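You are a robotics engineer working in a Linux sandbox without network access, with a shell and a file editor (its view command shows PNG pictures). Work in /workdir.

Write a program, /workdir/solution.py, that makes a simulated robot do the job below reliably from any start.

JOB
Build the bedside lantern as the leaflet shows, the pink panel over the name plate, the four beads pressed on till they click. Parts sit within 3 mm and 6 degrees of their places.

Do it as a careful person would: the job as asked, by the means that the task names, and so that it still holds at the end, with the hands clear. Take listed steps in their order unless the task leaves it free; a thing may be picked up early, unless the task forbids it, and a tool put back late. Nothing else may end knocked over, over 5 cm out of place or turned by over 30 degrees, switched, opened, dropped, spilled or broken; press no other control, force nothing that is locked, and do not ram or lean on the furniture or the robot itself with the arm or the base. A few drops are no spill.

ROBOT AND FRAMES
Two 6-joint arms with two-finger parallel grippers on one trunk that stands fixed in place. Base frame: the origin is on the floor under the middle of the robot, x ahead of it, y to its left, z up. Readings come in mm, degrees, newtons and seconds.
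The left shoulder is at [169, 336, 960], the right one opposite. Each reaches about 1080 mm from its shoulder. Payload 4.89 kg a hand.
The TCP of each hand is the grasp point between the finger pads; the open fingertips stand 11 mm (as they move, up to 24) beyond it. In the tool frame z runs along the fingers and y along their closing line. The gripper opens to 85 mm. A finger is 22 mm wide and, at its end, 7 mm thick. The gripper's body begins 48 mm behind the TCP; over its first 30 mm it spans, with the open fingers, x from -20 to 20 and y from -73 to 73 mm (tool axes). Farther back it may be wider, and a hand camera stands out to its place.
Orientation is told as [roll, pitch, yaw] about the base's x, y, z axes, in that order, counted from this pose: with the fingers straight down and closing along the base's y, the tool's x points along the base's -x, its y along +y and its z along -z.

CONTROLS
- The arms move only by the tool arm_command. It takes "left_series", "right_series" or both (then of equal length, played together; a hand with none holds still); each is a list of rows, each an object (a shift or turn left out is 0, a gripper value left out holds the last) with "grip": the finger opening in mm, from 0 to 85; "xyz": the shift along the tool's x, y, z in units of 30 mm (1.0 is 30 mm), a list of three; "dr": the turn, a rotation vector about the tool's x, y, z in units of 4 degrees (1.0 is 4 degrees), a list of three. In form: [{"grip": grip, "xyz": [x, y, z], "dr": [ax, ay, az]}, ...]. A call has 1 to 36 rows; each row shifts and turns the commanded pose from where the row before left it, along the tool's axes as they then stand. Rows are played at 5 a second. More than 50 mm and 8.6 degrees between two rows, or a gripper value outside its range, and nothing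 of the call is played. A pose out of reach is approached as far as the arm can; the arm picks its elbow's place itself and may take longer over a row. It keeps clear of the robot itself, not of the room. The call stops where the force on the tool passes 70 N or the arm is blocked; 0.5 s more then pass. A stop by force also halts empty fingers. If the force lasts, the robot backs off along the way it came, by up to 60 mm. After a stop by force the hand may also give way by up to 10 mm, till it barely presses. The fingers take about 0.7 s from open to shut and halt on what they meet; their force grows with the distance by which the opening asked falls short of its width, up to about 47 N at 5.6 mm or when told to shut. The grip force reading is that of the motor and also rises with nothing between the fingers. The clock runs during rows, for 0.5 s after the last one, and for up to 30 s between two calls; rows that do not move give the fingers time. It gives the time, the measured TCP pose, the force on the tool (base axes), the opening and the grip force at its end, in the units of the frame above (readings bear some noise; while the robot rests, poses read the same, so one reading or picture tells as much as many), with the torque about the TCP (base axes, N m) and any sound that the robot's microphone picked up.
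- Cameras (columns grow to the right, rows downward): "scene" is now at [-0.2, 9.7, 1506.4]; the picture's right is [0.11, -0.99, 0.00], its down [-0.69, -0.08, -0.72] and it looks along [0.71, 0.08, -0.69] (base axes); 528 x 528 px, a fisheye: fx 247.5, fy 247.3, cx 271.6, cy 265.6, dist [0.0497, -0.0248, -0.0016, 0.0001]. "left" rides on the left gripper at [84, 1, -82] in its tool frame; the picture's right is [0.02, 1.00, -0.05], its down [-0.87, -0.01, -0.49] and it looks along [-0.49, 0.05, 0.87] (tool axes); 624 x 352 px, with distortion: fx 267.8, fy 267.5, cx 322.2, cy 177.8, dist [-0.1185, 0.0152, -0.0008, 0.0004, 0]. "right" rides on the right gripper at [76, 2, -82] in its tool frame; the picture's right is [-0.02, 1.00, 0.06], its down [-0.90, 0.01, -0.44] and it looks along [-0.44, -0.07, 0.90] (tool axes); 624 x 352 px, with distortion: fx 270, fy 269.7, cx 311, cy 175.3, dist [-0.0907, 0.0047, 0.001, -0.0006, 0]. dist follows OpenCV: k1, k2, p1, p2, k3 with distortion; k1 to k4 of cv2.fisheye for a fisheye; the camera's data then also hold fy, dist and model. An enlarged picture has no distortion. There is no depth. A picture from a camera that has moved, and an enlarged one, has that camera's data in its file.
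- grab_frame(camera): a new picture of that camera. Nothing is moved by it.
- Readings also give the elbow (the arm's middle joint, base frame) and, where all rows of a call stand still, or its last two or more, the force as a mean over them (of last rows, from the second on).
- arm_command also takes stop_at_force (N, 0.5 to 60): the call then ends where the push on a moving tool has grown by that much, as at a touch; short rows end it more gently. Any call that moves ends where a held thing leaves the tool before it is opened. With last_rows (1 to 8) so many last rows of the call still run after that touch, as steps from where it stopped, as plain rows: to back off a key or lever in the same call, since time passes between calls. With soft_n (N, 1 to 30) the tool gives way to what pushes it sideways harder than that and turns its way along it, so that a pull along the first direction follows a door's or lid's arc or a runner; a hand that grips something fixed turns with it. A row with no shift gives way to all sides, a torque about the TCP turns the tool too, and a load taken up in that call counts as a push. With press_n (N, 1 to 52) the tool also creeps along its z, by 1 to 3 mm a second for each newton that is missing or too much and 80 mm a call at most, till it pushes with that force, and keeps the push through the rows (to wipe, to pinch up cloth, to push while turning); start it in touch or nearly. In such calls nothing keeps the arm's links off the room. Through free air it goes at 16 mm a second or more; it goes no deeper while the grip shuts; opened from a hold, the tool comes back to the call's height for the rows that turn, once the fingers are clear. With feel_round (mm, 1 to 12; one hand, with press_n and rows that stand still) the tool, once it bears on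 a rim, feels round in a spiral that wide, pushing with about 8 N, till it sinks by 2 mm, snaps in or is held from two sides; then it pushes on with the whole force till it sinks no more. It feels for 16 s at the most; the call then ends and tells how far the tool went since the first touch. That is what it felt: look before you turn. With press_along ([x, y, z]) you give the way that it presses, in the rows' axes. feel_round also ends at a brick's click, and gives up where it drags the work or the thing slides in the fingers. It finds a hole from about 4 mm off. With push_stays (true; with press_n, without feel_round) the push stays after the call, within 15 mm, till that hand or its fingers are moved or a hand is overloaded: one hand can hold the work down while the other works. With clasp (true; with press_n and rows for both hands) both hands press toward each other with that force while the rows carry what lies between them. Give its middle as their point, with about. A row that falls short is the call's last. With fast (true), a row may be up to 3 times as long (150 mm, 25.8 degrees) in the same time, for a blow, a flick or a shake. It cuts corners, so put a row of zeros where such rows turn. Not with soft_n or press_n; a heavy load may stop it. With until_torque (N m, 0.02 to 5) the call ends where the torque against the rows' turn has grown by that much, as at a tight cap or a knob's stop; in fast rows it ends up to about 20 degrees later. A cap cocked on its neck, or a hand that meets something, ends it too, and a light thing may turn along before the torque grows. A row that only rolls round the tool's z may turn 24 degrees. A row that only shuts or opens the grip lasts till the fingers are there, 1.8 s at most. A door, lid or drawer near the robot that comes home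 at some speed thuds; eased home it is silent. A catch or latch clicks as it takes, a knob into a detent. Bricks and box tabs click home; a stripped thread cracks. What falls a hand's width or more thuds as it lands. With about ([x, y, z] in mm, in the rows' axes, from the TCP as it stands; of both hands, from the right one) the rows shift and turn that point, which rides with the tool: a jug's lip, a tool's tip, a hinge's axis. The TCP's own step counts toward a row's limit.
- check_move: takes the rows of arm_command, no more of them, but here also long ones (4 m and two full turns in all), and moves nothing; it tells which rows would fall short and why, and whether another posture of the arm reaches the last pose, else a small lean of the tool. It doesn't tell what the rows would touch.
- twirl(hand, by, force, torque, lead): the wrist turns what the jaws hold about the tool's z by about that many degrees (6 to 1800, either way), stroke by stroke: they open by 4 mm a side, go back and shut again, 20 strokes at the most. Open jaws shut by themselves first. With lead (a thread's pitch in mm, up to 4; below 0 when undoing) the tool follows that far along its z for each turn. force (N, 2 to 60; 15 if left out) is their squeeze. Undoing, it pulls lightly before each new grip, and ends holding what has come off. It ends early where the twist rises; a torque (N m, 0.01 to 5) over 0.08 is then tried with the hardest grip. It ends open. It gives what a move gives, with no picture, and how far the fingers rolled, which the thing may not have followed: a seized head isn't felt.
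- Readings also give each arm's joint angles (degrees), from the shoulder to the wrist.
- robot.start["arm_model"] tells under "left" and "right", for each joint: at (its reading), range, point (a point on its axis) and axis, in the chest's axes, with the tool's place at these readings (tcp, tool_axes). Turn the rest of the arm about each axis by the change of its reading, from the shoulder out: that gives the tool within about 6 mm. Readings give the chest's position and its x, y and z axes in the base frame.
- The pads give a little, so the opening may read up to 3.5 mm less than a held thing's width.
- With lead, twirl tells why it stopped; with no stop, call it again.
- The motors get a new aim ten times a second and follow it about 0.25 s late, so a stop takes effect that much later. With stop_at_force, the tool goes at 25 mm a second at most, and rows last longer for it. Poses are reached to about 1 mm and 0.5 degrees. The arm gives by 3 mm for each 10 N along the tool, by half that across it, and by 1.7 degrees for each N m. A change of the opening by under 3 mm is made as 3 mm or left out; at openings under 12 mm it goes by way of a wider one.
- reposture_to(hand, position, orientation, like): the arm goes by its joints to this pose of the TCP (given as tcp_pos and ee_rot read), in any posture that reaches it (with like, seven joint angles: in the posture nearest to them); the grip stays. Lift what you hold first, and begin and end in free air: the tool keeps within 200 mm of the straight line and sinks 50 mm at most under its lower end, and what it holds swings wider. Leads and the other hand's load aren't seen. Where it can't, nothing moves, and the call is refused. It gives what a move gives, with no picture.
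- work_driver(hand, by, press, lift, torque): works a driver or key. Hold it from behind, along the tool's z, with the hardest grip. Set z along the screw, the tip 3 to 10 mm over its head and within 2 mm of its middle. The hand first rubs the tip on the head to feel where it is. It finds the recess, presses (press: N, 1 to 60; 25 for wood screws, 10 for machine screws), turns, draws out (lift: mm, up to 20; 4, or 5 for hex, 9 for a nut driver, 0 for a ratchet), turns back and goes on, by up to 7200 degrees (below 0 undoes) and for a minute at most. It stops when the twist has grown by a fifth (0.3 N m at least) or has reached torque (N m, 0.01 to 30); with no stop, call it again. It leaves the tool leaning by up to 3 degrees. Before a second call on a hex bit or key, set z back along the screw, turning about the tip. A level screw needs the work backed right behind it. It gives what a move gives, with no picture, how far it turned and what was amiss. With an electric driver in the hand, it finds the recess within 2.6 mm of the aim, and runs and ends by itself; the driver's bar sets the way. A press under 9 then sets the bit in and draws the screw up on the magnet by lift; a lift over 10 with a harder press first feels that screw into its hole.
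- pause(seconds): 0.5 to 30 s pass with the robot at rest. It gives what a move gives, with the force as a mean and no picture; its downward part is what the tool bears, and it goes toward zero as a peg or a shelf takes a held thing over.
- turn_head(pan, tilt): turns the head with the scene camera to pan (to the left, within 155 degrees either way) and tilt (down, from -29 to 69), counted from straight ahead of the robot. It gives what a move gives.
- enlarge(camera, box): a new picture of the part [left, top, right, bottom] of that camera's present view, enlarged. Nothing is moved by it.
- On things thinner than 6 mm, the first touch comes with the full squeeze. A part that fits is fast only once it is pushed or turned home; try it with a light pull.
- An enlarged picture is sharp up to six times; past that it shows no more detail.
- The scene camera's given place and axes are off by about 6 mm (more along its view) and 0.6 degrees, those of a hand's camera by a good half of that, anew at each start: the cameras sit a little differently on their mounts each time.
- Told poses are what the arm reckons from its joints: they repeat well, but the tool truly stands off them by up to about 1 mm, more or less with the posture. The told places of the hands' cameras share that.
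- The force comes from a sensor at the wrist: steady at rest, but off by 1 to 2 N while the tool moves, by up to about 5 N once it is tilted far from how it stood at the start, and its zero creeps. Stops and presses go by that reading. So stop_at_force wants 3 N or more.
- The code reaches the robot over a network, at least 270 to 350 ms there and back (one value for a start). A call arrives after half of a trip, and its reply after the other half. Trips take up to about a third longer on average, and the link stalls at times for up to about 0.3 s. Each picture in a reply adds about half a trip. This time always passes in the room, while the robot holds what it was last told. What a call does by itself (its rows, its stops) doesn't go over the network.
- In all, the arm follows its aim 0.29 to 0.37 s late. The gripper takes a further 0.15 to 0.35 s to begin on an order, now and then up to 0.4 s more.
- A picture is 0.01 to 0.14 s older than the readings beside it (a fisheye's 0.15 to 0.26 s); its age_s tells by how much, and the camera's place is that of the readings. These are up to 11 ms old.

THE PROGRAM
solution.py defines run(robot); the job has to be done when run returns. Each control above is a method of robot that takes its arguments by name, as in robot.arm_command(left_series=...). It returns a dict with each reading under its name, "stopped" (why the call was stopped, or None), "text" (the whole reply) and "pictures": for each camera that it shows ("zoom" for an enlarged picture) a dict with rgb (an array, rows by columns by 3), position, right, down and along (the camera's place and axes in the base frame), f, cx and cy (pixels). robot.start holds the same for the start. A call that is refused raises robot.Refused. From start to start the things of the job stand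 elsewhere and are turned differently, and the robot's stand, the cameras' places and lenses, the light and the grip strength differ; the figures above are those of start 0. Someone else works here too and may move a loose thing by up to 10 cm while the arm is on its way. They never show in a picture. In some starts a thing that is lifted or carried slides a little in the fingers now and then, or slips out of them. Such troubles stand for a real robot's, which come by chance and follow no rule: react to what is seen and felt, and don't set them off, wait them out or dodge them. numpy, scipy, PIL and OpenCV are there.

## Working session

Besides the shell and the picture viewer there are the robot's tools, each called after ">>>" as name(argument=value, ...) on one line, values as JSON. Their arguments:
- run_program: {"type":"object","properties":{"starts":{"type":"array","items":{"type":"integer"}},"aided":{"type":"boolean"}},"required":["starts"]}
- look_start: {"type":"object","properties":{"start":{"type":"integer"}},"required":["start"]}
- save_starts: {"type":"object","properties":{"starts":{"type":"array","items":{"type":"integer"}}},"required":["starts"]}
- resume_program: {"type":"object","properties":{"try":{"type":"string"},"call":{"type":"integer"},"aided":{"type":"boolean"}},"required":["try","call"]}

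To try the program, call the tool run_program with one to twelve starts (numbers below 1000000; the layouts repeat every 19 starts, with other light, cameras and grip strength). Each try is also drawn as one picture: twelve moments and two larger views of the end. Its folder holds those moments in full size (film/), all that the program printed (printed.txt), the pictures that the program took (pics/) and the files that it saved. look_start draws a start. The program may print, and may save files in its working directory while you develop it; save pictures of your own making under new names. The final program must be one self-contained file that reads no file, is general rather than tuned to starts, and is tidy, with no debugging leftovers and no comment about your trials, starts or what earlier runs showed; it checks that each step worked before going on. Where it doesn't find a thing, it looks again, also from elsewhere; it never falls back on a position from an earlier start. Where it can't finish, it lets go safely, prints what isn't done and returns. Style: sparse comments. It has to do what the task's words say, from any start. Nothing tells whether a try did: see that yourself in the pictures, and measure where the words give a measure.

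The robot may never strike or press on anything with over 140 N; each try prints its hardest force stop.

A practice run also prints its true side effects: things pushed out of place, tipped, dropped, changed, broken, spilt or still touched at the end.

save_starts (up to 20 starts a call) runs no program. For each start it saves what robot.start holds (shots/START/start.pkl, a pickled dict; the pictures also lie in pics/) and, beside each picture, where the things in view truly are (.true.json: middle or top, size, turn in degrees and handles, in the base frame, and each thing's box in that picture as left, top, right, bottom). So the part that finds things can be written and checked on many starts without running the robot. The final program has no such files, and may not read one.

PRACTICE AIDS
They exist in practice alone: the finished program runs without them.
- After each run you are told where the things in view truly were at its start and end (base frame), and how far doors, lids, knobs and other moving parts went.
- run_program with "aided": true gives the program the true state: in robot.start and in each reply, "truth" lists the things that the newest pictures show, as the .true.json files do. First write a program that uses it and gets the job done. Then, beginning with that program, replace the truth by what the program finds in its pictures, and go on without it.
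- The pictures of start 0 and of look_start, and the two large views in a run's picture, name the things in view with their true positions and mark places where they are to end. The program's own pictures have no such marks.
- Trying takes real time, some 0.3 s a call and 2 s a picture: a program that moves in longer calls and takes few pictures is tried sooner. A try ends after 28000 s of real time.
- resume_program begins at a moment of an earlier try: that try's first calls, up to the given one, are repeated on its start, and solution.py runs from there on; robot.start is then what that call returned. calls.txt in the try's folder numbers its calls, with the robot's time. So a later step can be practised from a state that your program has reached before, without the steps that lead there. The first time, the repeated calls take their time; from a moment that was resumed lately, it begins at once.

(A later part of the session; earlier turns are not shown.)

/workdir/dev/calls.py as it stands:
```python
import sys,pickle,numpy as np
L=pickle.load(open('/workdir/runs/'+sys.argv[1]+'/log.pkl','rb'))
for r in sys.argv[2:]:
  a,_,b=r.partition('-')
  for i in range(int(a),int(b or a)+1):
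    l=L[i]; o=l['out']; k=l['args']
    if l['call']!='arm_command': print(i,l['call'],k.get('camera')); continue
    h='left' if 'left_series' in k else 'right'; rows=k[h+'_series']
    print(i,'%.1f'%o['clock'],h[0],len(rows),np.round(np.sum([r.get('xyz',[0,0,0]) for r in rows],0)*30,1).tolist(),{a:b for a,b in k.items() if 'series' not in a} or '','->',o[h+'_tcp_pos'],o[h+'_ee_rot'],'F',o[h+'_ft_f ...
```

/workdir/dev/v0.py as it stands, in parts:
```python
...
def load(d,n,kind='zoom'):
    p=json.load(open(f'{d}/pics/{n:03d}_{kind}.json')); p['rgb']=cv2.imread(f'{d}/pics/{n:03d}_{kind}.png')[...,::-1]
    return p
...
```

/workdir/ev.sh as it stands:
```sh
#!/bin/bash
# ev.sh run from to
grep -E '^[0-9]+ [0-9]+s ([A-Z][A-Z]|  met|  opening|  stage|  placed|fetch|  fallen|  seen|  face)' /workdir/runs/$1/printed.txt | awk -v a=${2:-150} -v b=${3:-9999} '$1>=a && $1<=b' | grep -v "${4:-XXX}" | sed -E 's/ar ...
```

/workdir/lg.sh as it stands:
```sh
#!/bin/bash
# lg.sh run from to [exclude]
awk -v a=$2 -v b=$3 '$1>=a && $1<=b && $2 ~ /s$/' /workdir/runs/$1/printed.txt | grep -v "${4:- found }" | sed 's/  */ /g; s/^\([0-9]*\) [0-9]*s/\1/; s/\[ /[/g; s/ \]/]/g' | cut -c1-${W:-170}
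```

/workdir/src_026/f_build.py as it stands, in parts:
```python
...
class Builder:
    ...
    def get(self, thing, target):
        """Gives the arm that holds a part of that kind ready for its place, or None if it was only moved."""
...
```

```bash
cd /workdir && python3 dev/calls.py 026_start116 226-238 | cut -c1-260; sed -n 1,252p src/a_geom.py
```

```text
226 enlarge left
227 554.8 l 17 [197.7, 305.0, -235.0]  -> [400.1, 559.8, 1110.5] [-0.2, -0.3, 30.0] F [0.5, -0.8, -0.8] op 85.0 
228 563.0 r 35 [-56.4, -20.8, 151.3]  -> [670.4, 213.1, 1048.3] [-0.4, 20.3, 146.3] F [-0.6, 0.6, 1.1] op 2.7 
229 564.2 r 4 [10.0, -70.0, 22.2]  -> [671.5, 214.0, 1047.2] [-0.5, 20.3, 146.2] F [-0.4, 0.6, 1.4] op 2.7 
230 enlarge right
231 566.6 r 8 [15.3, -56.6, 5.9]  -> [672.9, 214.9, 1047.0] [-0.8, 20.3, 146.2] F [-0.3, 0.6, 1.3] op 2.7 
232 569.4 r 9 [-13.5, 0.5, 36.6] {'stop_at_force': 5} -> [672.6, 214.0, 1007.7] [-0.8, 20.3, 146.2] F [-0.4, 0.7, 1.3] op 2.7 
233 570.9 r 6 [13.6, -55.5, 5.5]  -> [683.9, 224.5, 1007.0] [-0.8, 20.3, 146.2] F [-0.5, 0.5, 1.1] op 2.7 
234 572.1 r 5 [11.1, -40.2, 3.4]  -> [685.1, 224.1, 1006.5] [-0.8, 20.3, 146.2] F [-0.5, 0.7, 1.0] op 2.7 
235 573.4 r 5 [9.8, -40.5, 3.0]  -> [685.0, 224.5, 1006.5] [-0.9, 20.4, 146.2] F [-0.4, 0.5, 1.2] op 2.7 
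236 575.7 r 6 [-3.1, 0.1, 8.4] {'stop_at_force': 5} -> [685.8, 225.4, 997.3] [-0.9, 20.4, 146.2] F [-0.4, 0.5, 1.1] op 2.7 
237 579.7 r 22 [-34.9, 1.5, 93.7] {'stop_at_force': 8} -> [685.4, 225.0, 936.6] [-0.9, 20.4, 146.2] F [0.1, 0.3, 2.4] op 2.7 stopped in row 16 
238 582.5 r 8 [26.5, -1.1, -71.2]  -> [684.3, 224.1, 1011.8] [-1.0, 20.4, 146.3] F [-0.2, 0.6, 0.4] op 2.7 
"""Builds the bedside lantern as its leaflet shows.

Poses are 4x4 matrices in the robot's base frame (mm, degrees). A part's origin is the middle of
its foot. A hand's frame has its origin at the TCP, z toward the wrist and the camera on the -x side.
"""
import collections
import contextlib
import functools
import itertools

import cv2
import numpy as np
from numpy.linalg import inv, norm
from scipy.linalg import block_diag
from scipy.ndimage import gaussian_filter1d
from scipy.spatial import ConvexHull, KDTree
from scipy.spatial.transform import Rotation

TOOL_AXES = np.array([-1, 1, -1])

# The kit's measures at its nominal size; the actual size is measured on the base.
BASE_HALF, BASE_TOP, RING, PITCH = 66.0, 28.0, 5.9, 48.0
TENON, POST_TOP, PIN_TIP = 18.0, 133.0, 150.8
PANEL_HALF, PANEL_TOP = 42.7, 112.8
ROOF_HALF, ROOF_PLATE, PLINTH_TOP, ROOF_TOP = 69.0, 6.0, 14.0, 32.0
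CANDLE_BODY, CANDLE_TOP, BEAD_TOP = 45.0, 65.8, 18.4
TRAY_FLOOR, RIM, RACK = 4.0, 11.0, 25.0
CORNERS = ((1, 1), (-1, 1), (-1, -1), (1, -1))
PANELS = ("blue", "green", "yellow", "pink")
PARTS = ("candle", "post", *PANELS, "roof", "bead")

# height, width between the jaws, height of the fingertips in the grip, length of the way into its place,
# leeway in the felt end of that way, turn that leaves it the same, tilt it may stand at, step of the search
Kind = collections.namedtuple("Kind", "height width tips entry leeway symmetry wobble grid")
KINDS = {
    "base": Kind(BASE_TOP, 0, 0, 0, 0, 90, 0, 6),
    "candle": Kind(CANDLE_TOP, 44, 12, RING, 4, 7.5, 0, 2),
    "post": Kind(PIN_TIP, 18, 92, TENON, 7, 90, 1, 2.5),
    "roof": Kind(ROOF_TOP, 24, PLINTH_TOP + 1.5, PIN_TIP - POST_TOP, 4, 90, 0.3, 6),
    "bead": Kind(BEAD_TOP, 17.5, 3, PIN_TIP - POST_TOP - ROOF_PLATE, 4, 7.5, 0, 2.5),
    **dict.fromkeys(PANELS, Kind(PANEL_TOP, 3, 74, POST_TOP - TENON, 12, 180, 2.5, 4)),
}

# How far a fitted part may sit off its place: x, y, z, roll, pitch, yaw.
PLAY = {"candle": (0.7, 0.7, 0, 0, 0, 0), "post": (0, 0, 0, 1, 1, 1), "roof": (1.5, 1.5, 0, 0, 0, 1.5),
        "bead": (1.5, 1.5, 0, 0, 0, 0), **dict.fromkeys(PANELS, (0, 0.7, 0, 0.7, 0, 0))}

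# The leaflet's page: its dark figures (middle, half size, squareness), the cells of the panel
# steps, and where a cell shows the part's icon and a panel at the front, right, back and left.
SHEET_LEAN = 28.0
FIGURES = (((-152, 221), (45, 28), 1.3), ((-27, 55), (29, 37), 2.5), ((123, 47), (34, 34), 8))
PANEL_CELLS = ((147, 229), (-152, 140), (-52, 140), (48, 140))
ICON, PANEL_SPOTS = (38, 36), ((-7, -5), (12, 2), (5, 11), (-11, 9))

# A usual table's height, only to aim the first looks; the true height is felt.
TABLE_GUESS = 740.0
TABLE_TINT = (1.025, 1.02, 0.955)

# Least hue, greatest hue and least saturation, with the wood's hue set to 20 degrees.
COLOURS = {
    "wood": (5, 32, 0.24), "brass": (31, 62, 0.52), "red": (-14, 9, 0.42),
    "pink": (-65, 8, 0.14), "yellow": (35, 70, 0.28), "green": (74, 170, 0.1),
    "blue": (174, 240, 0.125),
}

# How far in from the contour a glossy thing's colour may begin, and how far a contour may seem swollen.
SHEEN = {"red": 3.0, "brass": 1.0}
SWELL = 0.2
UNDECIDED = 0.35


# Geometry

def pose(x=0.0, y=0.0, z=0.0, roll=0.0, pitch=0.0, yaw=0.0):
    angles = np.radians([roll, pitch, yaw])
    (cr, cp, cy), (sr, sp, sy) = np.cos(angles), np.sin(angles)
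    return np.array([[cy * cp, cy * sp * sr - sy * cr, cy * sp * cr + sy * sr, x],
                     [sy * cp, sy * sp * sr + cy * cr, sy * sp * cr - cy * sr, y],
                     [-sp, cp * sr, cp * cr, z],
                     [0, 0, 0, 1.0]])


def scaling(factor):
    return np.diag([factor, factor, factor, 1.0])


def apply(T, points):
    return np.asarray(points, float) @ T[:3, :3].T + T[:3, 3]


def apply_all(poses, points):
    return points @ poses[:, :3, :3].transpose(0, 2, 1) + poses[:, None, :3, 3]


def raised(T, height):
    return pose(z=height) @ T


def wrap(angle, period=360.0):
    return (angle + period / 2) % period - period / 2


def heading(vector):
    return float(np.degrees(np.arctan2(vector[1], vector[0])))


def yaw_of(T):
    return heading((T[0, 0] + T[1, 1], T[1, 0] - T[0, 1]))


def tilt_of(T):
    return float(np.degrees(np.arccos(np.clip(T[2, 2], -1, 1))))


def turn_vector(T):
    return Rotation.from_matrix(T[:3, :3]).as_rotvec(degrees=True)


def turning(vector):
    T = np.eye(4)
    T[:3, :3] = Rotation.from_rotvec(vector, degrees=True).as_matrix()
    return T


def gap(A, B):
    return float(norm(A[:3, 3] - B[:3, 3]))


def box(xs, ys, zs):
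    return np.array(list(itertools.product(xs, ys, zs)), float)


def slab(half, low, high):
    return box((-half, half), (-half, half), (low, high))


def lathe(*profile):
    a = np.linspace(0, 2 * np.pi, 28, endpoint=False)
    return np.vstack([np.c_[r * np.cos(a), r * np.sin(a), np.full_like(a, z)] for r, z in profile])


class Solid:
    """A convex piece of a model or, given a normal, the flat mouth of a hole in that colour."""

    def __init__(self, points, colour=None, weight=1.0, normal=None, dark=False):
        self.points = np.asarray(points, float)
        self.colour, self.weight, self.dark = colour, weight, dark
        self.normal = None if normal is None else np.asarray(normal, float)
        self.centre = self.points.mean(0)
        self.radius = norm(self.points - self.centre, axis=1).max()
        if normal is None:
            self.planes = np.unique(ConvexHull(self.points).equations.round(6), axis=0)

    def hides(self, eye, points, margin):
        rays = points - eye
        nearest = np.clip(rays @ (self.centre - eye) / (rays * rays).sum(1), 0, 1)
        hidden = norm(eye + rays * nearest[:, None] - self.centre, axis=1) < self.radius + margin
        if hidden.any():
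            start = self.planes[:, :3] @ eye + self.planes[:, 3] - margin
            rate = rays[hidden] @ self.planes[:, :3].T + 1e-9
            cross = -start / rate
            enter = np.where(rate < 0, cross, 0).max(1)
            hidden[hidden] = enter < np.where(rate > 0, cross, 1).min(1)
        return hidden

    def distances(self, points):
        return (points @ self.planes[:, :3].T + self.planes[:, 3]).max(1)

    def cloud(self):
        """Points spread over the surface."""
        step = 5.0 if self.radius < 150 else 15.0
        axes = [np.linspace(low, high, int((high - low) / step) + 2)
                for low, high in zip(self.points.min(0), self.points.max(0))]
        grid = box(*axes)
        depth = -self.distances(grid)
        return np.vstack([self.points, grid[(depth > -0.01) & (depth < step * 0.7)]])


@functools.lru_cache(None)
def model_of(kind, size):
    def solid(points, *args, **kwargs):
        return Solid(points * size, *args, **kwargs)

    up = (0, 0, 1)
    holes = [np.array([x * PITCH, y * PITCH, 0]) for x, y in CORNERS]
    if kind == "base":
        return [solid(slab(BASE_HALF, 0, BASE_TOP), "wood"),
                solid(lathe((26.6, BASE_TOP), (26.6, BASE_TOP + RING)), "brass", 0.5),
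                *(solid(slab(6.2, BASE_TOP, BASE_TOP) + c, "wood", 2, up, True) for c in holes)]
    if kind == "candle":
        return [solid(lathe((1.5, CANDLE_BODY), (4.2, 51.5), (0.7, CANDLE_TOP)), "flame", 2),
                solid(lathe((21, 0), (22, 1), (22, CANDLE_BODY - 1), (21, CANDLE_BODY)), "wax", 0.7)]
    if kind == "post":
        groove = box((8.8,), (-2.6, 2.6), (TENON, POST_TOP))
        faces = [pose(yaw=a) for a in (0, 90, 180, 270)]
        return [solid(lathe((3, POST_TOP), (3, PIN_TIP - 5), (1, PIN_TIP)), "brass", 3),
                solid(slab(8.9, TENON, POST_TOP), "wood"),
                solid(np.vstack([slab(4, 0, 0), slab(5.9, 3, TENON)]), "wood"),
                *(solid(apply(F, groove), "wood", 0.5, F[:3, 0], True) for F in faces)]
    if kind == "roof":
        return [solid(slab(ROOF_HALF, 0, ROOF_PLATE), "wood"),
                solid(slab(30, ROOF_PLATE, PLINTH_TOP)),
                solid(lathe((12, PLINTH_TOP), (12, 28), (4, ROOF_TOP))),
                *(solid(lathe((3.8, ROOF_PLATE)) + c, "wood", 0.5, up) for c in holes)]
    if kind == "bead":
        return [solid(lathe((8, 0), (9, 1), (9, 12), (8, 15), (5.5, 17.3), (1, BEAD_TOP)), "red")]
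    if kind in PANELS:
        return [solid(box((-PANEL_HALF, PANEL_HALF), (-1.5, 1.5), (0, PANEL_TOP)), kind)]
    if kind == "rack":
        return [solid(box((-50, 50), (-14, 14), (-5, RACK - 5)))]
    if kind == "hand":
        return hand_model(0)
    if kind == "leaflet":
        return [Solid(np.vstack([box((-210, 210), (0, 195), (0,)), box((-210, 210), (95, 135), (268,))]))]
    racks = ((67, 103),) if kind == "post tray" else ((45, 68), (92, 115))
    return [*(solid(box((-115, 115), (131 * side, 135 * side), (0, RIM))) for side in (1, -1)),
            *(solid(box((111 * side, 115 * side), (-135, 135), (0, RIM))) for side in (1, -1)),
            *(solid(box((-106, 106), rack, (0, RACK))) for rack in racks)]


def corners(model, T):
    return apply(T, np.vstack([solid.points for solid in model]))


def lowest(model, T):
    return corners(model, T)[:, 2].min()


def tip_length(opening):
    """How far the fingertips stand beyond the TCP."""
    return np.sqrt(57.15 ** 2 - (opening / 2 - 5.5) ** 2) - 33.7


@functools.lru_cache(None)
def hand_model(opening):
    """The fingers with their links, the gripper's body, the camera and the wrist."""
    y, z = opening / 2, -tip_length(opening)
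    finger = [box((-11, 11), (y, y + 7.4), (z, z + 37.5)),
              box((-8, 8), (y + 7, y + 14), (z + 7, z + 45)),
              np.vstack([box((-19.5, 19.5), (y + 1.5, y + 14), (z + 39,)),
                         box((-19.5, 19.5), (y + 31,), (z + 50,)),
                         box((-19.5, 19.5), (7, 54 + y * 0.45), (82,))])]
    rest = [box((-20, 20), (-40, 40), (48, 78)), box((-100, -40), (-16, 16), (68, 120)),
            box((20, 58), (-20, 20), (65, 110)), lathe((42, 78), (42, 190)), lathe((62, 190), (62, 300))]
    return [Solid(p * (1, side, 1)) for p in finger for side in (1, -1)] + [Solid(p) for p in rest]


@functools.lru_cache(None)
def bite(opening):
    """The space that the pads sweep as they shut."""
    return [Solid(box((-11, 11), (-opening / 2, opening / 2), np.array([0, 37.5]) - tip_length(opening)))]
```

```bash
cd /workdir && python3 - <<'E'
import pickle,numpy as np
L=pickle.load(open('runs/026_start116/log.pkl','rb'))
for i in (228,229,231,233):
    o=L[i]['out']; print(i,o.get('text','')[:900].replace('\n',' | ')); print([k for k in o])
    print(o['right_joint angles'], o['right_elbow'])
E
cat dev/z_dev.py | head -90
```

```text
228 clock: 563.0 | left_tcp_pos: [400.0, 559.7, 1110.5] | left_ee_rot: [-0.2, -0.3, 30.0] | left_ft_force: [0.0, -0.5, -1.0] | left_ft_torque: [0.07, 0.02, 0.03] | left_opening: 85.0 | left_finger_force: 0.0 | left_joint angles: [-43.9, -20.8, 0.0, 111.6, 91.0, 89.8, -13.9] | left_elbow: [-44.1, 310.0, 1356.8] | right_tcp_pos: [670.4, 213.1, 1048.3] | right_ee_rot: [-0.4, 20.3, 146.3] | right_ft_force: [-0.6, 0.6, 1.1] | right_ft_torque: [-0.06, -0.05, -0.03] | right_opening: 2.7 | right_finger_force: 61.4 | right_joint angles: [42.6, 65.9, 0.0, 4.3, 75.7, 109.6, -104.7] | right_elbow: [340.9, -151.9, 1133.0] |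 right hand out of reach, approached as far as the arm can: row 32 (row 32: joint 3 at its end (1 is at the shoulder); short by 30.0 mm and 0.0 degrees) | right joints allow a turn about the tool's z of: [280.0, -70.0] | chest position: [0.1, -0.1, 960.2] | chest axes: [[1.0, 0.0, 0.0001], [0.0, 1.0, 0.0], [-0.0001, 0.0, 1.0
['stopped', 'text', 'clock', 'left_tcp_pos', 'left_ee_rot', 'left_ft_force', 'left_ft_torque', 'left_opening', 'left_finger_force', 'left_joint angles', 'left_elbow', 'right_tcp_pos', 'right_ee_rot', 'right_ft_force', 'right_ft_torque', 'right_opening', 'right_finger_force', 'right_joint angles', 'right_elbow', 'right hand out of reach, approached as far as the arm can', "right joints allow a turn about the tool's z of", 'chest position', 'chest axes', 'head pan, tilt', 'truth', 'pictures']
[42.6, 65.9, 0.0, 4.3, 75.7, 109.6, -104.7] [340.9, -151.9, 1133.0]
229 clock: 564.2 | left_tcp_pos: [400.2, 559.7, 1110.4] | left_ee_rot: [-0.2, -0.3, 30.0] | left_ft_force: [0.2, -0.4, -0.8] | left_ft_torque: [0.05, 0.05, 0.03] | left_opening: 85.0 | left_finger_force: 0.1 | left_joint angles: [-43.9, -20.8, 0.0, 111.6, 91.0, 89.8, -13.9] | left_elbow: [-44.1, 310.0, 1356.8] | right_tcp_pos: [671.5, 214.0, 1047.2] | right_ee_rot: [-0.5, 20.3, 146.2] | right_ft_force: [-0.4, 0.6, 1.4] | right_ft_torque: [-0.05, -0.03, -0.03] | right_opening: 2.7 | right_finger_force: 61.0 | right_joint angles: [42.6, 67.4, 0.0, 1.5, 74.4, 109.6, -104.7] | right_elbow: [344.0, -148.9, 1123.0] | right hand out of reach, approached as far as the arm can: row 1 (row 1: joint 3 at its end (1 is at the shoulder); short by 35.0 mm and 0.0 degrees) | right joints allow a turn about the tool's z of: [280.0, -70.0] | chest position: [0.1, -0.1, 960.2] | chest axes: [[1.0, 0.0, 0.0], [0.0,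 1.0, 0.0], [0.0, 0.0, 1.0]] | head p
['stopped', 'text', 'clock', 'left_tcp_pos', 'left_ee_rot', 'left_ft_force', 'left_ft_torque', 'left_opening', 'left_finger_force', 'left_joint angles', 'left_elbow', 'right_tcp_pos', 'right_ee_rot', 'right_ft_force', 'right_ft_torque', 'right_opening', 'right_finger_force', 'right_joint angles', 'right_elbow', 'right hand out of reach, approached as far as the arm can', "right joints allow a turn about the tool's z of", 'chest position', 'chest axes', 'head pan, tilt', 'truth', 'pictures']
[42.6, 67.4, 0.0, 1.5, 74.4, 109.6, -104.7] [344.0, -148.9, 1123.0]
231 clock: 566.6 | left_tcp_pos: [400.2, 559.7, 1110.4] | left_ee_rot: [-0.2, -0.3, 30.0] | left_ft_force: [0.2, -0.5, -0.9] | left_ft_torque: [0.08, 0.04, 0.02] | left_opening: 85.0 | left_finger_force: 0.0 | left_joint angles: [-43.9, -20.8, 0.0, 111.6, 91.0, 89.8, -13.9] | left_elbow: [-44.1, 310.0, 1356.8] | right_tcp_pos: [672.9, 214.9, 1047.0] | right_ee_rot: [-0.8, 20.3, 146.2] | right_ft_force: [-0.3, 0.6, 1.3] | right_ft_torque: [-0.04, -0.01, -0.03] | right_opening: 2.7 | right_finger_force: 60.9 | right_joint angles: [42.6, 67.6, 0.0, 1.1, 74.5, 109.5, -104.8] | right_elbow: [345.1, -149.2, 1122.1] | right hand out of reach, approached as far as the arm can: row 3 (row 3: joint 3 at its end (1 is at the shoulder); short by 14.0 mm and 0.0 degrees) | right joints allow a turn about the tool's z of: [280.0, -70.0] | chest position: [0.1, -0.1, 960.2] | chest axes: [[1.0, 0.0, 0.0], [0.0, 1.0, 0.0], [0.0, 0.0, 1.0]] | head p
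['stopped', 'text', 'clock', 'left_tcp_pos', 'left_ee_rot', 'left_ft_force', 'left_ft_torque', 'left_opening', 'left_finger_force', 'left_joint angles', 'left_elbow', 'right_tcp_pos', 'right_ee_rot', 'right_ft_force', 'right_ft_torque', 'right_opening', 'right_finger_force', 'right_joint angles', 'right_elbow', 'right hand out of reach, approached as far as the arm can', "right joints allow a turn about the tool's z of", 'chest position', 'chest axes', 'head pan, tilt', 'truth', 'pictures']
[42.6, 67.6, 0.0, 1.1, 74.5, 109.5, -104.8] [345.1, -149.2, 1122.1]
233 clock: 570.9 | left_tcp_pos: [400.2, 559.7, 1110.4] | left_ee_rot: [-0.2, -0.3, 30.0] | left_ft_force: [-0.1, -0.6, -0.4] | left_ft_torque: [0.08, 0.02, 0.03] | left_opening: 85.0 | left_finger_force: 0.1 | left_joint angles: [-43.9, -20.8, 0.0, 111.6, 91.0, 89.8, -13.9] | left_elbow: [-44.1, 310.0, 1356.8] | right_tcp_pos: [683.9, 224.5, 1007.0] | right_ee_rot: [-0.8, 20.3, 146.2] | right_ft_force: [-0.5, 0.5, 1.1] | right_ft_torque: [-0.04, -0.04, -0.03] | right_opening: 2.7 | right_finger_force: 61.9 | right_joint angles: [42.5, 69.5, 0.0, 3.5, 78.8, 109.5, -104.8] | right_elbow: [349.1, -145.9, 1109.0] | right hand out of reach, approached as far as the arm can: row 2 (row 2: joint 3 at its end (1 is at the shoulder); short by 14.0 mm and 0.0 degrees) | right joints allow a turn about the tool's z of: [280.0, -70.0] | chest position: [0.1, -0.1, 960.2] | chest axes: [[1.0, 0.0, 0.0], [0.0, 1.0, 0.0], [0.0, 0.0, 1.0]] | head 
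['stopped', 'text', 'clock', 'left_tcp_pos', 'left_ee_rot', 'left_ft_force', 'left_ft_torque', 'left_opening', 'left_finger_force', 'left_joint angles', 'left_elbow', 'right_tcp_pos', 'right_ee_rot', 'right_ft_force', 'right_ft_torque', 'right_opening', 'right_finger_force', 'right_joint angles', 'right_elbow', 'right hand out of reach, approached as far as the arm can', "right joints allow a turn about the tool's z of", 'chest position', 'chest axes', 'head pan, tilt', 'truth', 'pictures']
[42.5, 69.5, 0.0, 3.5, 78.8, 109.5, -104.8] [349.1, -145.9, 1109.0]


import pickle, time, traceback
np.set_printoptions(precision=2, suppress=True, linewidth=200, legacy='1.25')
LOG = []; STATE = dict(clock=0, truth=[]); SUMMARY = []
class Rec:
    def __init__(s, r): s.r = r; s.start = r.start; s.Refused = r.Refused; LOG.append(dict(call='start', args={}, out=_slim(r.start)))
    def __getattr__(s, n):
        def f(**k):
            o = getattr(s.r, n)(**k)
            LOG.append(dict(call=n, args=k, out=_slim(o)))
            if 'clock' in o: STATE['clock'] = o['clock']
            if o.get('pictures'): STATE['truth'] = o.get('truth', [])
            if n == 'arm_command':
                extra = [l[:150] for l in o['text'].split('\n') if l.strip() and 'by as much as was asked' not in l and 'stops so far' not in l and not l.startswith(('left', 'right', 'clock', 'chest', 'head'))]
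                if extra: trace('    says', extra)
            return o
        return f
def _slim(o): return {a: (b if a != 'pictures' else {c: {x: y for x, y in p.items() if x != 'rgb'} for c, p in b.items()}) for a, b in o.items()}
def trace(*a, check=None):
    if check is not None:
        c = [t for t in STATE['truth'] if 'size' in t and (t['name'].split()[0] if t['name'].endswith('panel') else t['name'].split()[-1]) == check.kind]
        if c:
            m = check.middle + (0, 0, 2.85 * check.size * (check.kind == 'base'))
            t = min(c, key=lambda t: norm(t['centre'] - m)); a += ('| err', m - t['centre'], 'tilt', t['tilt'])
    if str(a[0]).isupper(): SUMMARY.append('%d %s' % (len(LOG) - 1, ' '.join(map(str, a))[:110]))
    print(len(LOG) - 1, '%.0fs' % STATE['clock'], *a)
_run = run
def run(robot):
    try: _run(Rec(robot))
    except Exception as e: print(traceback.format_exc()); SUMMARY.append('CRASH %r' % e)
    finally:
        pickle.dump(LOG, open('log.pkl', 'wb')); print('\n' * 2500); print('; '.join(SUMMARY)[:600], 'cpu %.0f' % time.process_time())
import sys
_frame = Camera.frame
def frame(self, *a, **k):
    v = _frame(self, *a, **k); v.log = LOG[-1]; b = STATE.get('b'); w = b and b.world
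    v.log['cam'] = (self.correction.copy(), self.gains.copy(), self.hue_shift); v.log['ov'] = []
    if w:
        d = lambda t: t and dict(kind=t.kind, size=t.size, pose=t.pose.copy(), slot=t.slot, sure=t.sure, fallen=t.fallen)
        v.log['world'] = dict(base=d(w.base), held=d(w.held), level=w.level, in_hand=getattr(b, 'in_hand', None), **{n: [d(t) for t in getattr(w, n)] for n in ('fitted', 'loose', 'fixtures')})
    return v
Camera.frame = frame
_init = Builder.__init__
def init(self, r): _init(self, r); STATE['b'] = self
Builder.__init__ = init
_fit = fit
def fit(items, *a, **k):
    x, O = _fit(items, *a, **k)
    if sys._getframe(2).f_code.co_name != 'discover':
        for o, it in zip(O, items):
            if len(o.points) and hasattr(o, 'edges') and hasattr(o.view, 'log'):
                T = it[2](x); o.view.log['ov'].append(np.c_[o.view.project(apply(T, o.points)), (abs(o.misses(T)+o.swell) < np.maximum(1.2, .5 / o.grain)) * o.trust].astype(np.float32))
    return x, O
```

```bash
cd /workdir && for r in 026_start118 026_start120; do echo == $r; n=$(grep -m1 'FEEL ROUND' runs/$r/printed.txt | cut -d' ' -f1); W=150 ./lg.sh $r $((n-3)) $((n+5)); python3 dev/calls.py $r $((n-2))-$((n+4)) | cut -c1-230; done; cat dev/st.py; grep -h 'FEEL ROUND' runs/0{08,09,10,11,12,13,26}_*/printed.txt | awk '{print $5}' | sort | uniq -c
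```

```text
== 026_start118
67 held [-0.12 -0.54 -0.85] [-0.03 -0.71 -0.] 0.98/0.98 | err [0.62 -0.37 0.83] tilt 0
67 lantern 0.97 [0.65 -0.6 -0.14 0. 0. -1.03] ba0.5/0.97
69 aimed [0.04 -0.32 9.56] | err [0.1 -0.09 0.47] tilt 0
70 FEEL ROUND candle 4.1
71 says ['the right tool went since the first touch: [-0.7, 0.9, -3.2]']
72 inserted short 1.1 [-2.5 -0.2 0.5]
73 lantern 0.10 [-0.89 0.52 -0. 0. 0. -0.15] ba0.7/0.10
73 RETRY candle 1.1
68 151.9 r 6 [24.7, -1.0, 0.1]  -> [728.9, -43.2, 831.2] [-0.2, 0.8, 10.7] F [0.5, -0.3, -0.8] op 42.9 
69 154.2 r 6 [-0.3, 0.1, 24.0] {'stop_at_force': 5} -> [728.9, -43.6, 807.3] [-0.2, 0.8, 10.7] F [0.1, -0.3, -0.4] op 42.9 
70 156.2 r 7 [-0.2, 0.0, 11.0] {'stop_at_force': 5} -> [729.3, -43.3, 801.8] [-0.2, 0.7, 10.7] F [0.9, 0.7, -1.0] op 42.9 stopped in row 6 (
71 173.8 r 2 [0, 0, 0] {'press_n': 9, 'feel_round': 4, 'press_along': [-0.012217000835247169, 0.0034903909067233703, 0.9999192777729159]} -> [728.5, -42.7, 798.5] [-0.3, 0.9, 11.5] F [-6.4, 0.0, 5.6] op 42.9 
72 175.3 r 6 [-0.1, 0.0, 8.0] {'stop_at_force': 8} -> [729.1, -42.3, 798.8] [-0.1, 1.0, 11.2] F [-2.5, -0.2, 0.5] op 42.9 stopped in row 3 (
73 enlarge right
74 177.4 r 3 [0.2, -0.0, -13.0]  -> [730.7, -43.5, 811.3] [-0.2, 0.9, 11.1] F [0.0, 0.5, -3.9] op 42.9 
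== 026_start120
65 held [0.49 0.1 -0.88] [0. -1.13 -0.] 0.96/0.96 | err [0.17 1.05 -0.26] tilt 1
65 lantern 0.98 [0.44 0.24 -0.03 0. 0. -0.04] ba0.7/0.98
67 aimed [-0.24 0.15 9.33] | err [0.39 0.89 -0.49] tilt 0
68 FEEL ROUND candle 3.9
69 says ['the left tool went since the first touch: [-5.8, 1.7, -2.7]', 'stopped in row 2 (left hand): it sank and bears again, or is held from two si
70 inserted short -0.1 [1.7 0.2 0.8]
71 lantern 0.55 [2.29 0.65 -0.12 0. 0. -0.08] ba0.6/0.55
66 156.0 l 6 [26.3, -0.1, -5.4]  -> [587.9, -42.7, 845.4] [-0.1, -11.0, -27.1] F [1.0, -0.3, 0.3] op 43.2 
67 158.2 l 6 [4.6, 0.0, 23.6] {'stop_at_force': 5} -> [587.6, -42.7, 821.3] [-0.1, -11.0, -27.1] F [0.9, 0.5, 0.2] op 43.2 
68 160.4 l 7 [1.9, 0.0, 9.8] {'stop_at_force': 5} -> [588.0, -43.0, 815.9] [-0.1, -11.1, -27.1] F [1.9, -0.1, -0.6] op 43.2 stopped in row 6 (
69 169.6 l 2 [0, 0, 0] {'press_n': 9, 'feel_round': 4, 'press_along': [0.19252196652590742, 0.0017126779217135834, 0.9812911693984278]} -> [582.6, -41.5, 811.9] [-0.2, -12.2, -24.4] F [1.7, 0.5, 1.7] op 43.2 stopped in row 2 (
70 171.3 l 5 [1.5, 0.0, 6.8] {'stop_at_force': 8} -> [582.7, -41.5, 811.9] [-0.2, -12.3, -24.4] F [1.7, 0.2, 0.8] op 43.2 stopped in row 4 (
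71 enlarge left
72 174.1 l 2 [0, 0, 0]  -> [582.7, -41.5, 811.9] [-0.2, -12.3, -24.4] F [1.2, 0.4, 0.4] op 60.4 
import glob,re,sys,collections,numpy as np
S=collections.defaultdict(list); P=collections.defaultdict(list); F=[]
for f in sorted(sum((glob.glob('runs/%s*/printed.txt'%a) for a in sys.argv[1:]),[])):
    kind=None
    for l in open(f):
        m=re.match(r'(\d+) \d+s (.*)',l)
        if not m: continue
        t=m[2].strip()
        if t.startswith(('fetch','fallen')): kind=t.split()[1]; kind='panel' if kind in('blue','green','yellow','pink') else kind
        if t.startswith('inserted'): S[kind].append(float(t.split()[2]))
        if t.startswith('FEEL'): F.append(f[5:-12].replace('_start',':')+'/'+m[1]+' '+t[11:])
        if t.startswith('placed') and 'err' in t: P[kind].append([float(v) for v in re.search(r'err \[(.*?)\]',t)[1].split()]+[float(t.split()[-1])])
np.set_printoptions(precision=1,suppress=True,linewidth=200)
for k in S: print(k,len(S[k]),'short',np.percentile(S[k],[0,5,25,50,75,90,95,100]),'errz',np.percentile(np.array(P[k])[:,2],[0,5,50,95,100]),'tilt',np.percentile(np.array(P[k])[:,3],[50,95,100]))
print('; '.join(F))
      1 140.1;
      1 24.2;
      1 25.6;
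      1 3.9;
      1 4.1;
      1 FEEL
      2 candle
      4 pink
      6 post
      1 roof
```

```bash
cd /workdir && cat dev/t28.py; sed -n 1,229p src/b_vision.py | grep -n 'def \|^class '
```

```text
exec(open('/workdir/dev/off.py').read())
def trace(*a,**k): pass
kinds=PANELS if sys.argv[1]=='panel' else sys.argv[1].split(',')
class A: pass
cache='/tmp/held_%s.pkl'%sys.argv[1]
if not os.path.exists(cache):
    C=[]
    for d in sorted(glob.glob('runs/01[1-3]*')+glob.glob('runs/020*')+glob.glob('runs/02[6-9]*')+glob.glob('runs/03*')):
        R=Run(d[5:]); H=R.at(r's +held '); FA=R.at(r's +face ')
        for f in R.at(r's +seen '):
            h=[i for i in H if f<i<f+12][:1]
            if not h or any(f<j<=h[0] for j in FA): continue
            i=h[0]; W=R.world(i); th=W.held
            if th.kind not in kinds: continue
            vs=[R.view(i-1),R.view(i)] if th.kind=='post' else [R.view(i)]
            c=[t for t in vs[0].truth if kind_of(t)==th.kind]
            if not c: continue
            t=min(c,key=lambda t:norm(t['centre']-th.middle))
            if norm(t['centre']-th.middle)<60: C.append((d[5:],i,[(v.picture,v.camera,v.H,v.op) for v in vs],th.kind,th.size,th.fallen,W.in_hand,t))
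    pickle.dump(C,open(cache,'wb'))
C=pickle.load(open(cache,'rb'))
def evaluate(label,every=1,verbose=True):
    E=[]; out=[]
    for n,(d,i,vs,kind,size,fallen,in_hand,t) in enumerate(C):
        H=vs[0][2]; th=Thing(kind,size,H@in_hand); th.fallen=fallen; d0=H[:3,:3].T@(t['centre']-th.middle)
        if n%every and norm(d0)<3 and (d,i) not in(('020_start0',143),): continue
        views=[View(p,c,[(hand_model(op)[:6],H)]) for p,c,H,op in vs]
        b=Builder.__new__(Builder); b.world=A(); b.world.held=th; b.in_hand=in_hand; a=A(); a.pose=H
        b.sight_held(a,views); d1=H[:3,:3].T@(t['centre']-th.middle); p=turn_vector(b.in_hand@inv(in_hand))[1]
        if norm(d0)>3 or norm(d1)>3 or abs(p)>1.5: out.append('%s:%d %s t%d -> %s p%.1f'%(d.replace('_start',':'),i,d0.round().astype(int),t['tilt'],d1.round(1),p))
        if norm(d0)<3: E.append(np.r_[d0,d1,p])
    e=np.array(E); print(label,len(e),'median',np.median(e,0),'mad',np.median(abs(e-np.median(e,0)),0)*1.48)
    if verbose: print('\n'.join(out))
if len(sys.argv)>2: exec(open(sys.argv[2]).read())
else: evaluate('now')
5:def camera_pose(picture):
12:def ramp(values, middle, width):
16:def sample(image, pixels):
24:class View:
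27:    def __init__(self, picture, camera, blockers=()):
34:    def refresh(self):
41:    def project(self, points):
45:    def on_level(self, pixels, height):
49:    def shows(self, pixels):
52:    def pixel_size(self, points):
55:    def mask(self, colour):
74:    def colour_at(self, colour, points):
78:class Outline:
81:    def __init__(self, view, model, T, blockers=(), spacing=5.0):
124:    def faces(solid, eye):
130:    def scores(self, poses, depth):
147:    def snap(self, T, reach):
183:    def misses(self, T):
186:    def support(self, T, owner=None):
195:def fit(items, spread, reach=5.0):
211:        def misses(numbers):
```

```bash
cd /workdir && python3 dev/st.py 011 012 013 026; W=140 ./ev.sh 026_start118 74 130 'fetch\|seen' | head -40
```

```text
candle 36 short [-0.4 -0.3 -0.   0.3  0.9  1.4  1.4  2.1] errz [-1.3 -0.6  0.3  0.9  1.1] tilt [0. 1. 1.]
post 148 short [-1.2 -0.6 -0.1  0.3  0.8  1.5  2.4 22.2] errz [-0.6 -0.2  0.6  1.1  1.2] tilt [0. 0. 0.]
panel 117 short [ -7.8  -4.2  -0.3   0.4   1.1   3.3  47.3 139.1] errz [-10.7  -0.1   0.5   1.1   1.3] tilt [0. 0. 3.]
roof 22 short [-0.7 -0.3 -0.1  0.2  0.4  0.7  0.8 19.5] errz [-0.3 -0.1  0.4  1.1  1.3] tilt [0. 0. 0.]
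bead 80 short [-1.8 -1.1 -0.   0.7  1.5  1.9  2.   2.6] errz [-1.1 -0.9 -0.   0.7  1.1] tilt [0. 0. 1.]
011:67/153 post 24.2; 011:7/228 pink 128.8; 011:7/264 roof 19.8; 011:72/230 pink 140.1; 011:72/237 pink 139.5; 011:72/244 pink 139.7; 026:118/70 candle 4.1; 026:120/68 candle 3.9; 026:120/147 post 15.5; 026:124/144 post 25.6; 026:124/154 post 24.6; 026:124/162 post 24.5; 026:124/170 post 24.3
76 LANTERN LOST
84 SETBACK candle the lantern can't be found
84 SET DOWN candle [599.2 0.4 735.6] [0.0 -0.0 1.]
97 fallen candle [0.7] [599.0, -0.5, 794.5], [0.0, 0. , 1.] | err [0.0 -0.5 0.5] tilt 0
108 LANTERN LOST
116 SETBACK candle the lantern can't be found
116 SET DOWN candle [600.0 -0.1 735.2] [-0. 0.0 1.]
122 GAVE UP candle: the lantern can't be found
```

```bash
cd /workdir && W=150 ./lg.sh 026_start120 143 152; python3 dev/calls.py 026_start120 146-151 | cut -c1-200; W=150 ./lg.sh 026_start124 135 156 'lantern\|found'; python3 dev/calls.py 026_start124 143-146 | cut -c1-200
```

```text
143 held [0.33 0.4 -0.1] [-0.04 -0.17 0.] 0.84/0.84 | err [0.6 1.41 0.2] tilt 1
143 lantern 0.91 [-0.11 -0.94 -0.04 0. 0. -0.16] ba0.3/0.99 ca0.2/1.00 po0.9/0.85
146 aimed [0.41 -0.38 22.55] | err [1.15 0.98 -0.5] tilt 0
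147 FEEL ROUND post 15.5
148 says ['the left tool went since the first touch: [-3.1, 3.4, -0.6]']
149 inserted short -0.8 [-0.3 -1.7 1.1]
150 lantern 0.72 [3.23 1.62 0.01 0. 0. -1.29] ba0.4/0.92 ca0.8/0.87 po0.1/0.18 po0.1/0.03 po0.8/0.87
146 343.7 l 3 [-0.9, 0.5, -0.0]  -> [566.5, 20.7, 895.7] [-0.1, 0.3, 62.8] F [-0.4, 0.4, 0.1] op 18.0 
147 345.9 l 8 [-0.1, 0.0, 12.0] {'stop_at_force': 5} -> [565.9, 21.2, 888.6] [0.1, 0.3, 62.8] F [-0.3, 0.7, 0.8] op 18.0 stopped in row 7 (
148 365.1 l 2 [0, 0, 0] {'press_n': 9, 'feel_round': 4, 'press_along': [-0.00523596383141958, -0.00174530444136891, 0.9999847691815925]} -> [562.8, 24.4, 872.3] [-0.9, 0.5, 60.7] F [-0.2, -3.9, 8.1] o
149 366.8 l 6 [-0.1, 0.1, 9.0] {'stop_at_force': 8} -> [563.3, 24.8, 872.3] [-0.8, 0.8, 61.4] F [-0.3, -1.7, 1.1] op 18.0 stopped in row 4 (
150 enlarge left
151 369.3 l 2 [0, 0, 0]  -> [562.4, 26.0, 872.3] [-0.3, 0.0, 61.8] F [0.5, 0.2, 0.2] op 33.7 
135 seen [614.08 -193.97 738.28] [0.22 -0.12 -0.] 0.91 | err [-0.59 -0.05 0.36] tilt 0
141 held [-2.49 0.4 -20.65] [0.12 1.3 -0.] 0.23/0.78 | err [-4.69 0.83 7.1] tilt 3
143 aimed [0.79 -0.17 25.59] | err [0.03 -0.13 0.33] tilt 0
144 FEEL ROUND post 25.6
145 says ['the right tool went since the first touch: [1.0, 0.1, -3.5]']
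145 inserted short 22.2 [-0.6 0.2 7.6]
145 RETRY post 22.2
149 held [-1.18 0.56 2.38] [0.02 0.75 0.01] 0.84/0.84 | err [-4.59 0.85 6.25] tilt 3
153 aimed [0.11 0.14 24.62] | err [-0.17 0.22 0.27] tilt 0
154 FEEL ROUND post 24.6
155 says ['the right tool went since the first touch: [-5.4, 0.1, -3.9]']
155 inserted short 20.5 [-0.5 -0.5 8.2]
155 RETRY post 20.5
143 314.9 r 5 [0.4, 0.0, 15.0] {'stop_at_force': 5} -> [705.9, 67.4, 908.1] [0.0, -1.5, -0.5] F [0.1, 0.1, 0.1] op 18.7 stopped in row 5 (
144 316.4 r 9 [0.4, 0.0, 14.0] {'stop_at_force': 5} -> [706.0, 67.5, 908.1] [0.0, -1.6, -0.5] F [0.3, -0.2, 0.7] op 18.7 stopped in row 4 (
145 333.9 r 2 [0, 0, 0] {'press_n': 9, 'feel_round': 4, 'press_along': [0.02792163872356888, -0.0, 0.9996101150403544]} -> [707.1, 68.1, 904.7] [0.0, -1.6, -0.9] F [-0.6, 0.2, 7.6] op 18.7 
146 335.5 r 3 [-0.3, -0.0, -10.0]  -> [706.8, 67.6, 910.0] [0.0, -1.6, -0.8] F [-0.5, 0.2, -0.9] op 18.7 
```

```bash
cd /workdir && sed -n 78,229p src/b_vision.py; ls /tmp/held_*
```

```text
class Outline:
    """Points on the visible contours of a model, in the model's frame."""

    def __init__(self, view, model, T, blockers=(), spacing=5.0):
        self.view, self.model, self.swell = view, model, 0.0
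        eye = apply(inv(T), view.eye)
        points, tangents, owners = [np.zeros((0, 3))], [np.zeros((0, 3))], [np.zeros(0, int)]
        for index, solid in enumerate(model):
            if solid.colour is None or not self.faces(solid, eye):
                continue
            pixels = view.project(apply(T, solid.points)).astype(np.float32)
            ring = cv2.convexHull(pixels, returnPoints=False)[:, 0]
            ring = ring if solid.normal is None else ring[::-1]
            after = np.roll(ring, -1)
            lengths = norm(pixels[after] - pixels[ring], axis=1) + 1e-6
            count = int(np.clip(lengths.sum() / spacing, 12, 900 / spacing))
            shares = lengths ** (0.4 if len(solid.points) == 8 else 1)
            ends = np.cumsum(shares)
            along = (np.arange(count) + 0.5) / count * ends[-1]
            side = np.searchsorted(ends, along)
            steps = solid.points[after[side]] - solid.points[ring[side]]
            found = solid.points[after[side]] - steps * ((ends[side] - along) / shares[side])[:, None]
            free = np.ones(count, bool)
            for other in model:
                if other is not solid and other.normal is None:
                    blends = solid.normal is None and other.colour == solid.colour
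                    free &= ~other.hides(eye, found + blends * (found - eye), -0.25)
            points.append(found[free])
            tangents.append(steps[free] / (norm(steps[free], axis=1, keepdims=True) + 1e-9))
            owners.append(np.full(free.sum(), index))
        points, tangents, owners = np.vstack(points), np.vstack(tangents), np.concatenate(owners)
        weights = np.array([solid.weight for solid in model])[owners]
        world = apply(T, points)
        seen = view.shows(view.project(world))
        for other_model, other_pose in [*view.blockers, *blockers]:
            back = inv(other_pose)
            for solid in other_model:
                if solid.normal is None and seen.any():
                    seen[seen] = ~solid.hides(apply(back, view.eye), apply(back, world[seen]), 0.8)
        self.visible = weights[seen].sum() / max(weights.sum(), 1e-6)
        self.points, self.tangents = points[seen], tangents[seen]
        self.owners, self.weights = owners[seen], weights[seen]
        outward = np.cross(self.tangents, self.points - eye)
        self.outward = outward / (norm(outward, axis=1, keepdims=True) + 1e-9)

    @staticmethod
    def faces(solid, eye):
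        if solid.normal is None:
            return True
        sight = eye - solid.centre
        return sight[2] > 0 if solid.normal[2] else sight @ solid.normal > 0.8 * norm(sight[:2]) + 15

    def scores(self, poses, depth):
        """For each pose: how well the model's colours fill the contour and end at it."""
        total, weight, factor = np.zeros(len(poses)), 1e-6, 1.0
        for index, solid in enumerate(self.model):
            points, outward = self.points[self.owners == index], self.outward[self.owners == index]
            if solid.normal is not None or not len(points):
                continue
            if solid.colour == "wax":
                inner = np.vstack([points + share * (solid.centre - points) for share in (0.2, 0.4, 0.6)])
                factor = ramp(self.view.colour_at("wax", apply_all(poses, inner)).mean(1), 0.75, 0.3)
                continue
            inside, outside = (self.view.colour_at(solid.colour, apply_all(poses, points + way * outward)).sum(1)
                               for way in (-depth, depth))
            total += solid.weight * (inside - outside)
            weight += solid.weight * len(points)
        return factor * total / weight

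    def snap(self, T, reach):
        """Finds the picture's edge across the contour at each point, within reach (mm)."""
        view, world = self.view, apply(T, self.points)
        pixels = view.project(world)
        along = view.project(apply(T, self.points + 0.1 * self.tangents)) - pixels
        along /= norm(along, axis=1, keepdims=True) + 1e-9
        self.across = np.c_[along[:, 1], -along[:, 0]]
        self.grain = view.pixel_size(world)
        self.span = np.clip(reach / self.grain, 2.5, 70)
        sheen = {colour: max(4, int(depth / self.grain.mean())) for colour, depth in SHEEN.items()}
        steps = np.arange(-int(self.span.max()) - max(sheen.values()) - 2, int(self.span.max()) + 7)
        line = pixels[:, None] + self.across[:, None] * steps[:, None]
        profile = np.mean([sample(view.rgb, line + k * along[:, None]) for k in (-2, -1, 0, 1, 2)], 0)
        slope = gaussian_filter1d(profile, 1.0, axis=1, order=1)
        strength = norm(slope, axis=2) * view.shows(line)
        fitness = np.zeros_like(strength)
        for index, solid in enumerate(self.model):
            own = self.owners == index
            if own.any():
                colour = sample(view.mask(solid.colour), line[own])
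                inside = np.max([np.roll(colour, k, 1) for k in range(2, sheen.get(solid.colour, 4) + 1, 2)], 0)
                if solid.dark:
                    fitness[own] = inside * (slope[own].sum(2) < 0)
                elif solid.normal is not None or solid.colour in ("wax", "pad"):
                    fitness[own] = inside
                else:
                    fitness[own] = inside * (1 - 0.8 * np.roll(colour, -3, 1))
        peak = (strength >= np.roll(strength, 1, 1)) & (strength > np.roll(strength, -1, 1))
        quality = np.sqrt(np.clip(strength - 1.2, 0, 25)) * fitness * peak
        near = np.clip(1 - 0.5 * (steps / self.span[:, None]) ** 2, 0, 1) * (abs(steps) <= self.span[:, None])
        rows, best = np.arange(len(pixels)), (quality * near)[:, 1:-1].argmax(1) + 1
        before, top, after = (strength[rows, best + k] for k in (-1, 0, 1))
        shift = np.clip(0.5 * (before - after) / np.minimum(before - 2 * top + after, -1e-6), -1, 1)
        self.edges = pixels + self.across * (steps[best] + shift)[:, None]
        self.trust = np.clip(quality[rows, best] / 1.8, 0, 1) * (near[rows, best] > 0)

    def misses(self, T):
        return ((self.view.project(apply(T, self.points)) - self.edges) * self.across).sum(1)

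    def support(self, T, owner=None):
        """The share of the visible contour, or of one solid's, that lies on a fitting edge."""
        own = self.weights * (1 if owner is None else self.owners == owner)
        if np.count_nonzero(own) < 4:
            return 0.0
        close = abs(self.misses(T) + self.swell) < np.maximum(1.2, 0.5 / self.grain)
        return float((close * self.trust) @ own / own.sum())


def fit(items, spread, reach=5.0):
    """Fits numbers, each within about its spread of zero, so that the models meet their edges.

    An item is (view, model, function from the numbers to the model's pose, blockers).
    Gives the numbers and the items' outlines.
    """
    spread = np.asarray(spread, float)
    x, free = np.zeros(len(spread)), np.flatnonzero(spread)
    for distance in (reach, 0.7 * reach, 0.4 * reach, min(0.25 * reach, 1.5), 0.6):
        outlines = [Outline(view, model, place(x), blockers) for view, model, place, blockers in items]
        used = [(o, item[2]) for o, item in zip(outlines, items) if len(o.points)]
        if not used:
            break
        for outline, place in used:
            outline.snap(place(x), distance)

        def misses(numbers):
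            return np.concatenate([o.misses(place(numbers)) for o, place in used])

        trust = np.concatenate([o.trust * o.weights * min(1, 40 / o.weights.sum()) for o, _ in used])
        span = np.concatenate([o.span for o, _ in used])
        noise = np.concatenate([np.maximum(1.0, 0.25 / o.grain) for o, _ in used])
        start = misses(x)
        slopes = np.array([misses(x + 0.01 * spread * (np.arange(len(x)) == i)) - start for i in free]).T * 100
        swells = [(SWELL + SHEEN.get(o.model[-1].colour, 0) / 10) / o.grain for o, _ in used]
        slopes = np.c_[slopes, block_diag(*swells).T]
        step, sofar = np.zeros(slopes.shape[1]), np.pad(x[free] / spread[free], (0, len(used)))
        for tolerance in (1, 0.5, 0.3, 0.2, 0.15, 0.15):
            weight = trust / noise ** 2 / (1 + ((start + slopes @ step) / (0.3 + tolerance * span)) ** 2)
            step = -np.linalg.solve(slopes.T @ (slopes * weight[:, None]) + np.eye(len(step)),
                                    slopes.T @ (start * weight) + sofar)
        x[free] += step[:len(free)] * spread[free]
        for (outline, _), swell, amount in zip(used, swells, step[len(free):]):
            outline.swell = swell * np.clip(amount, -2, 2)
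    return x, outlines
/tmp/held_post.pkl
```

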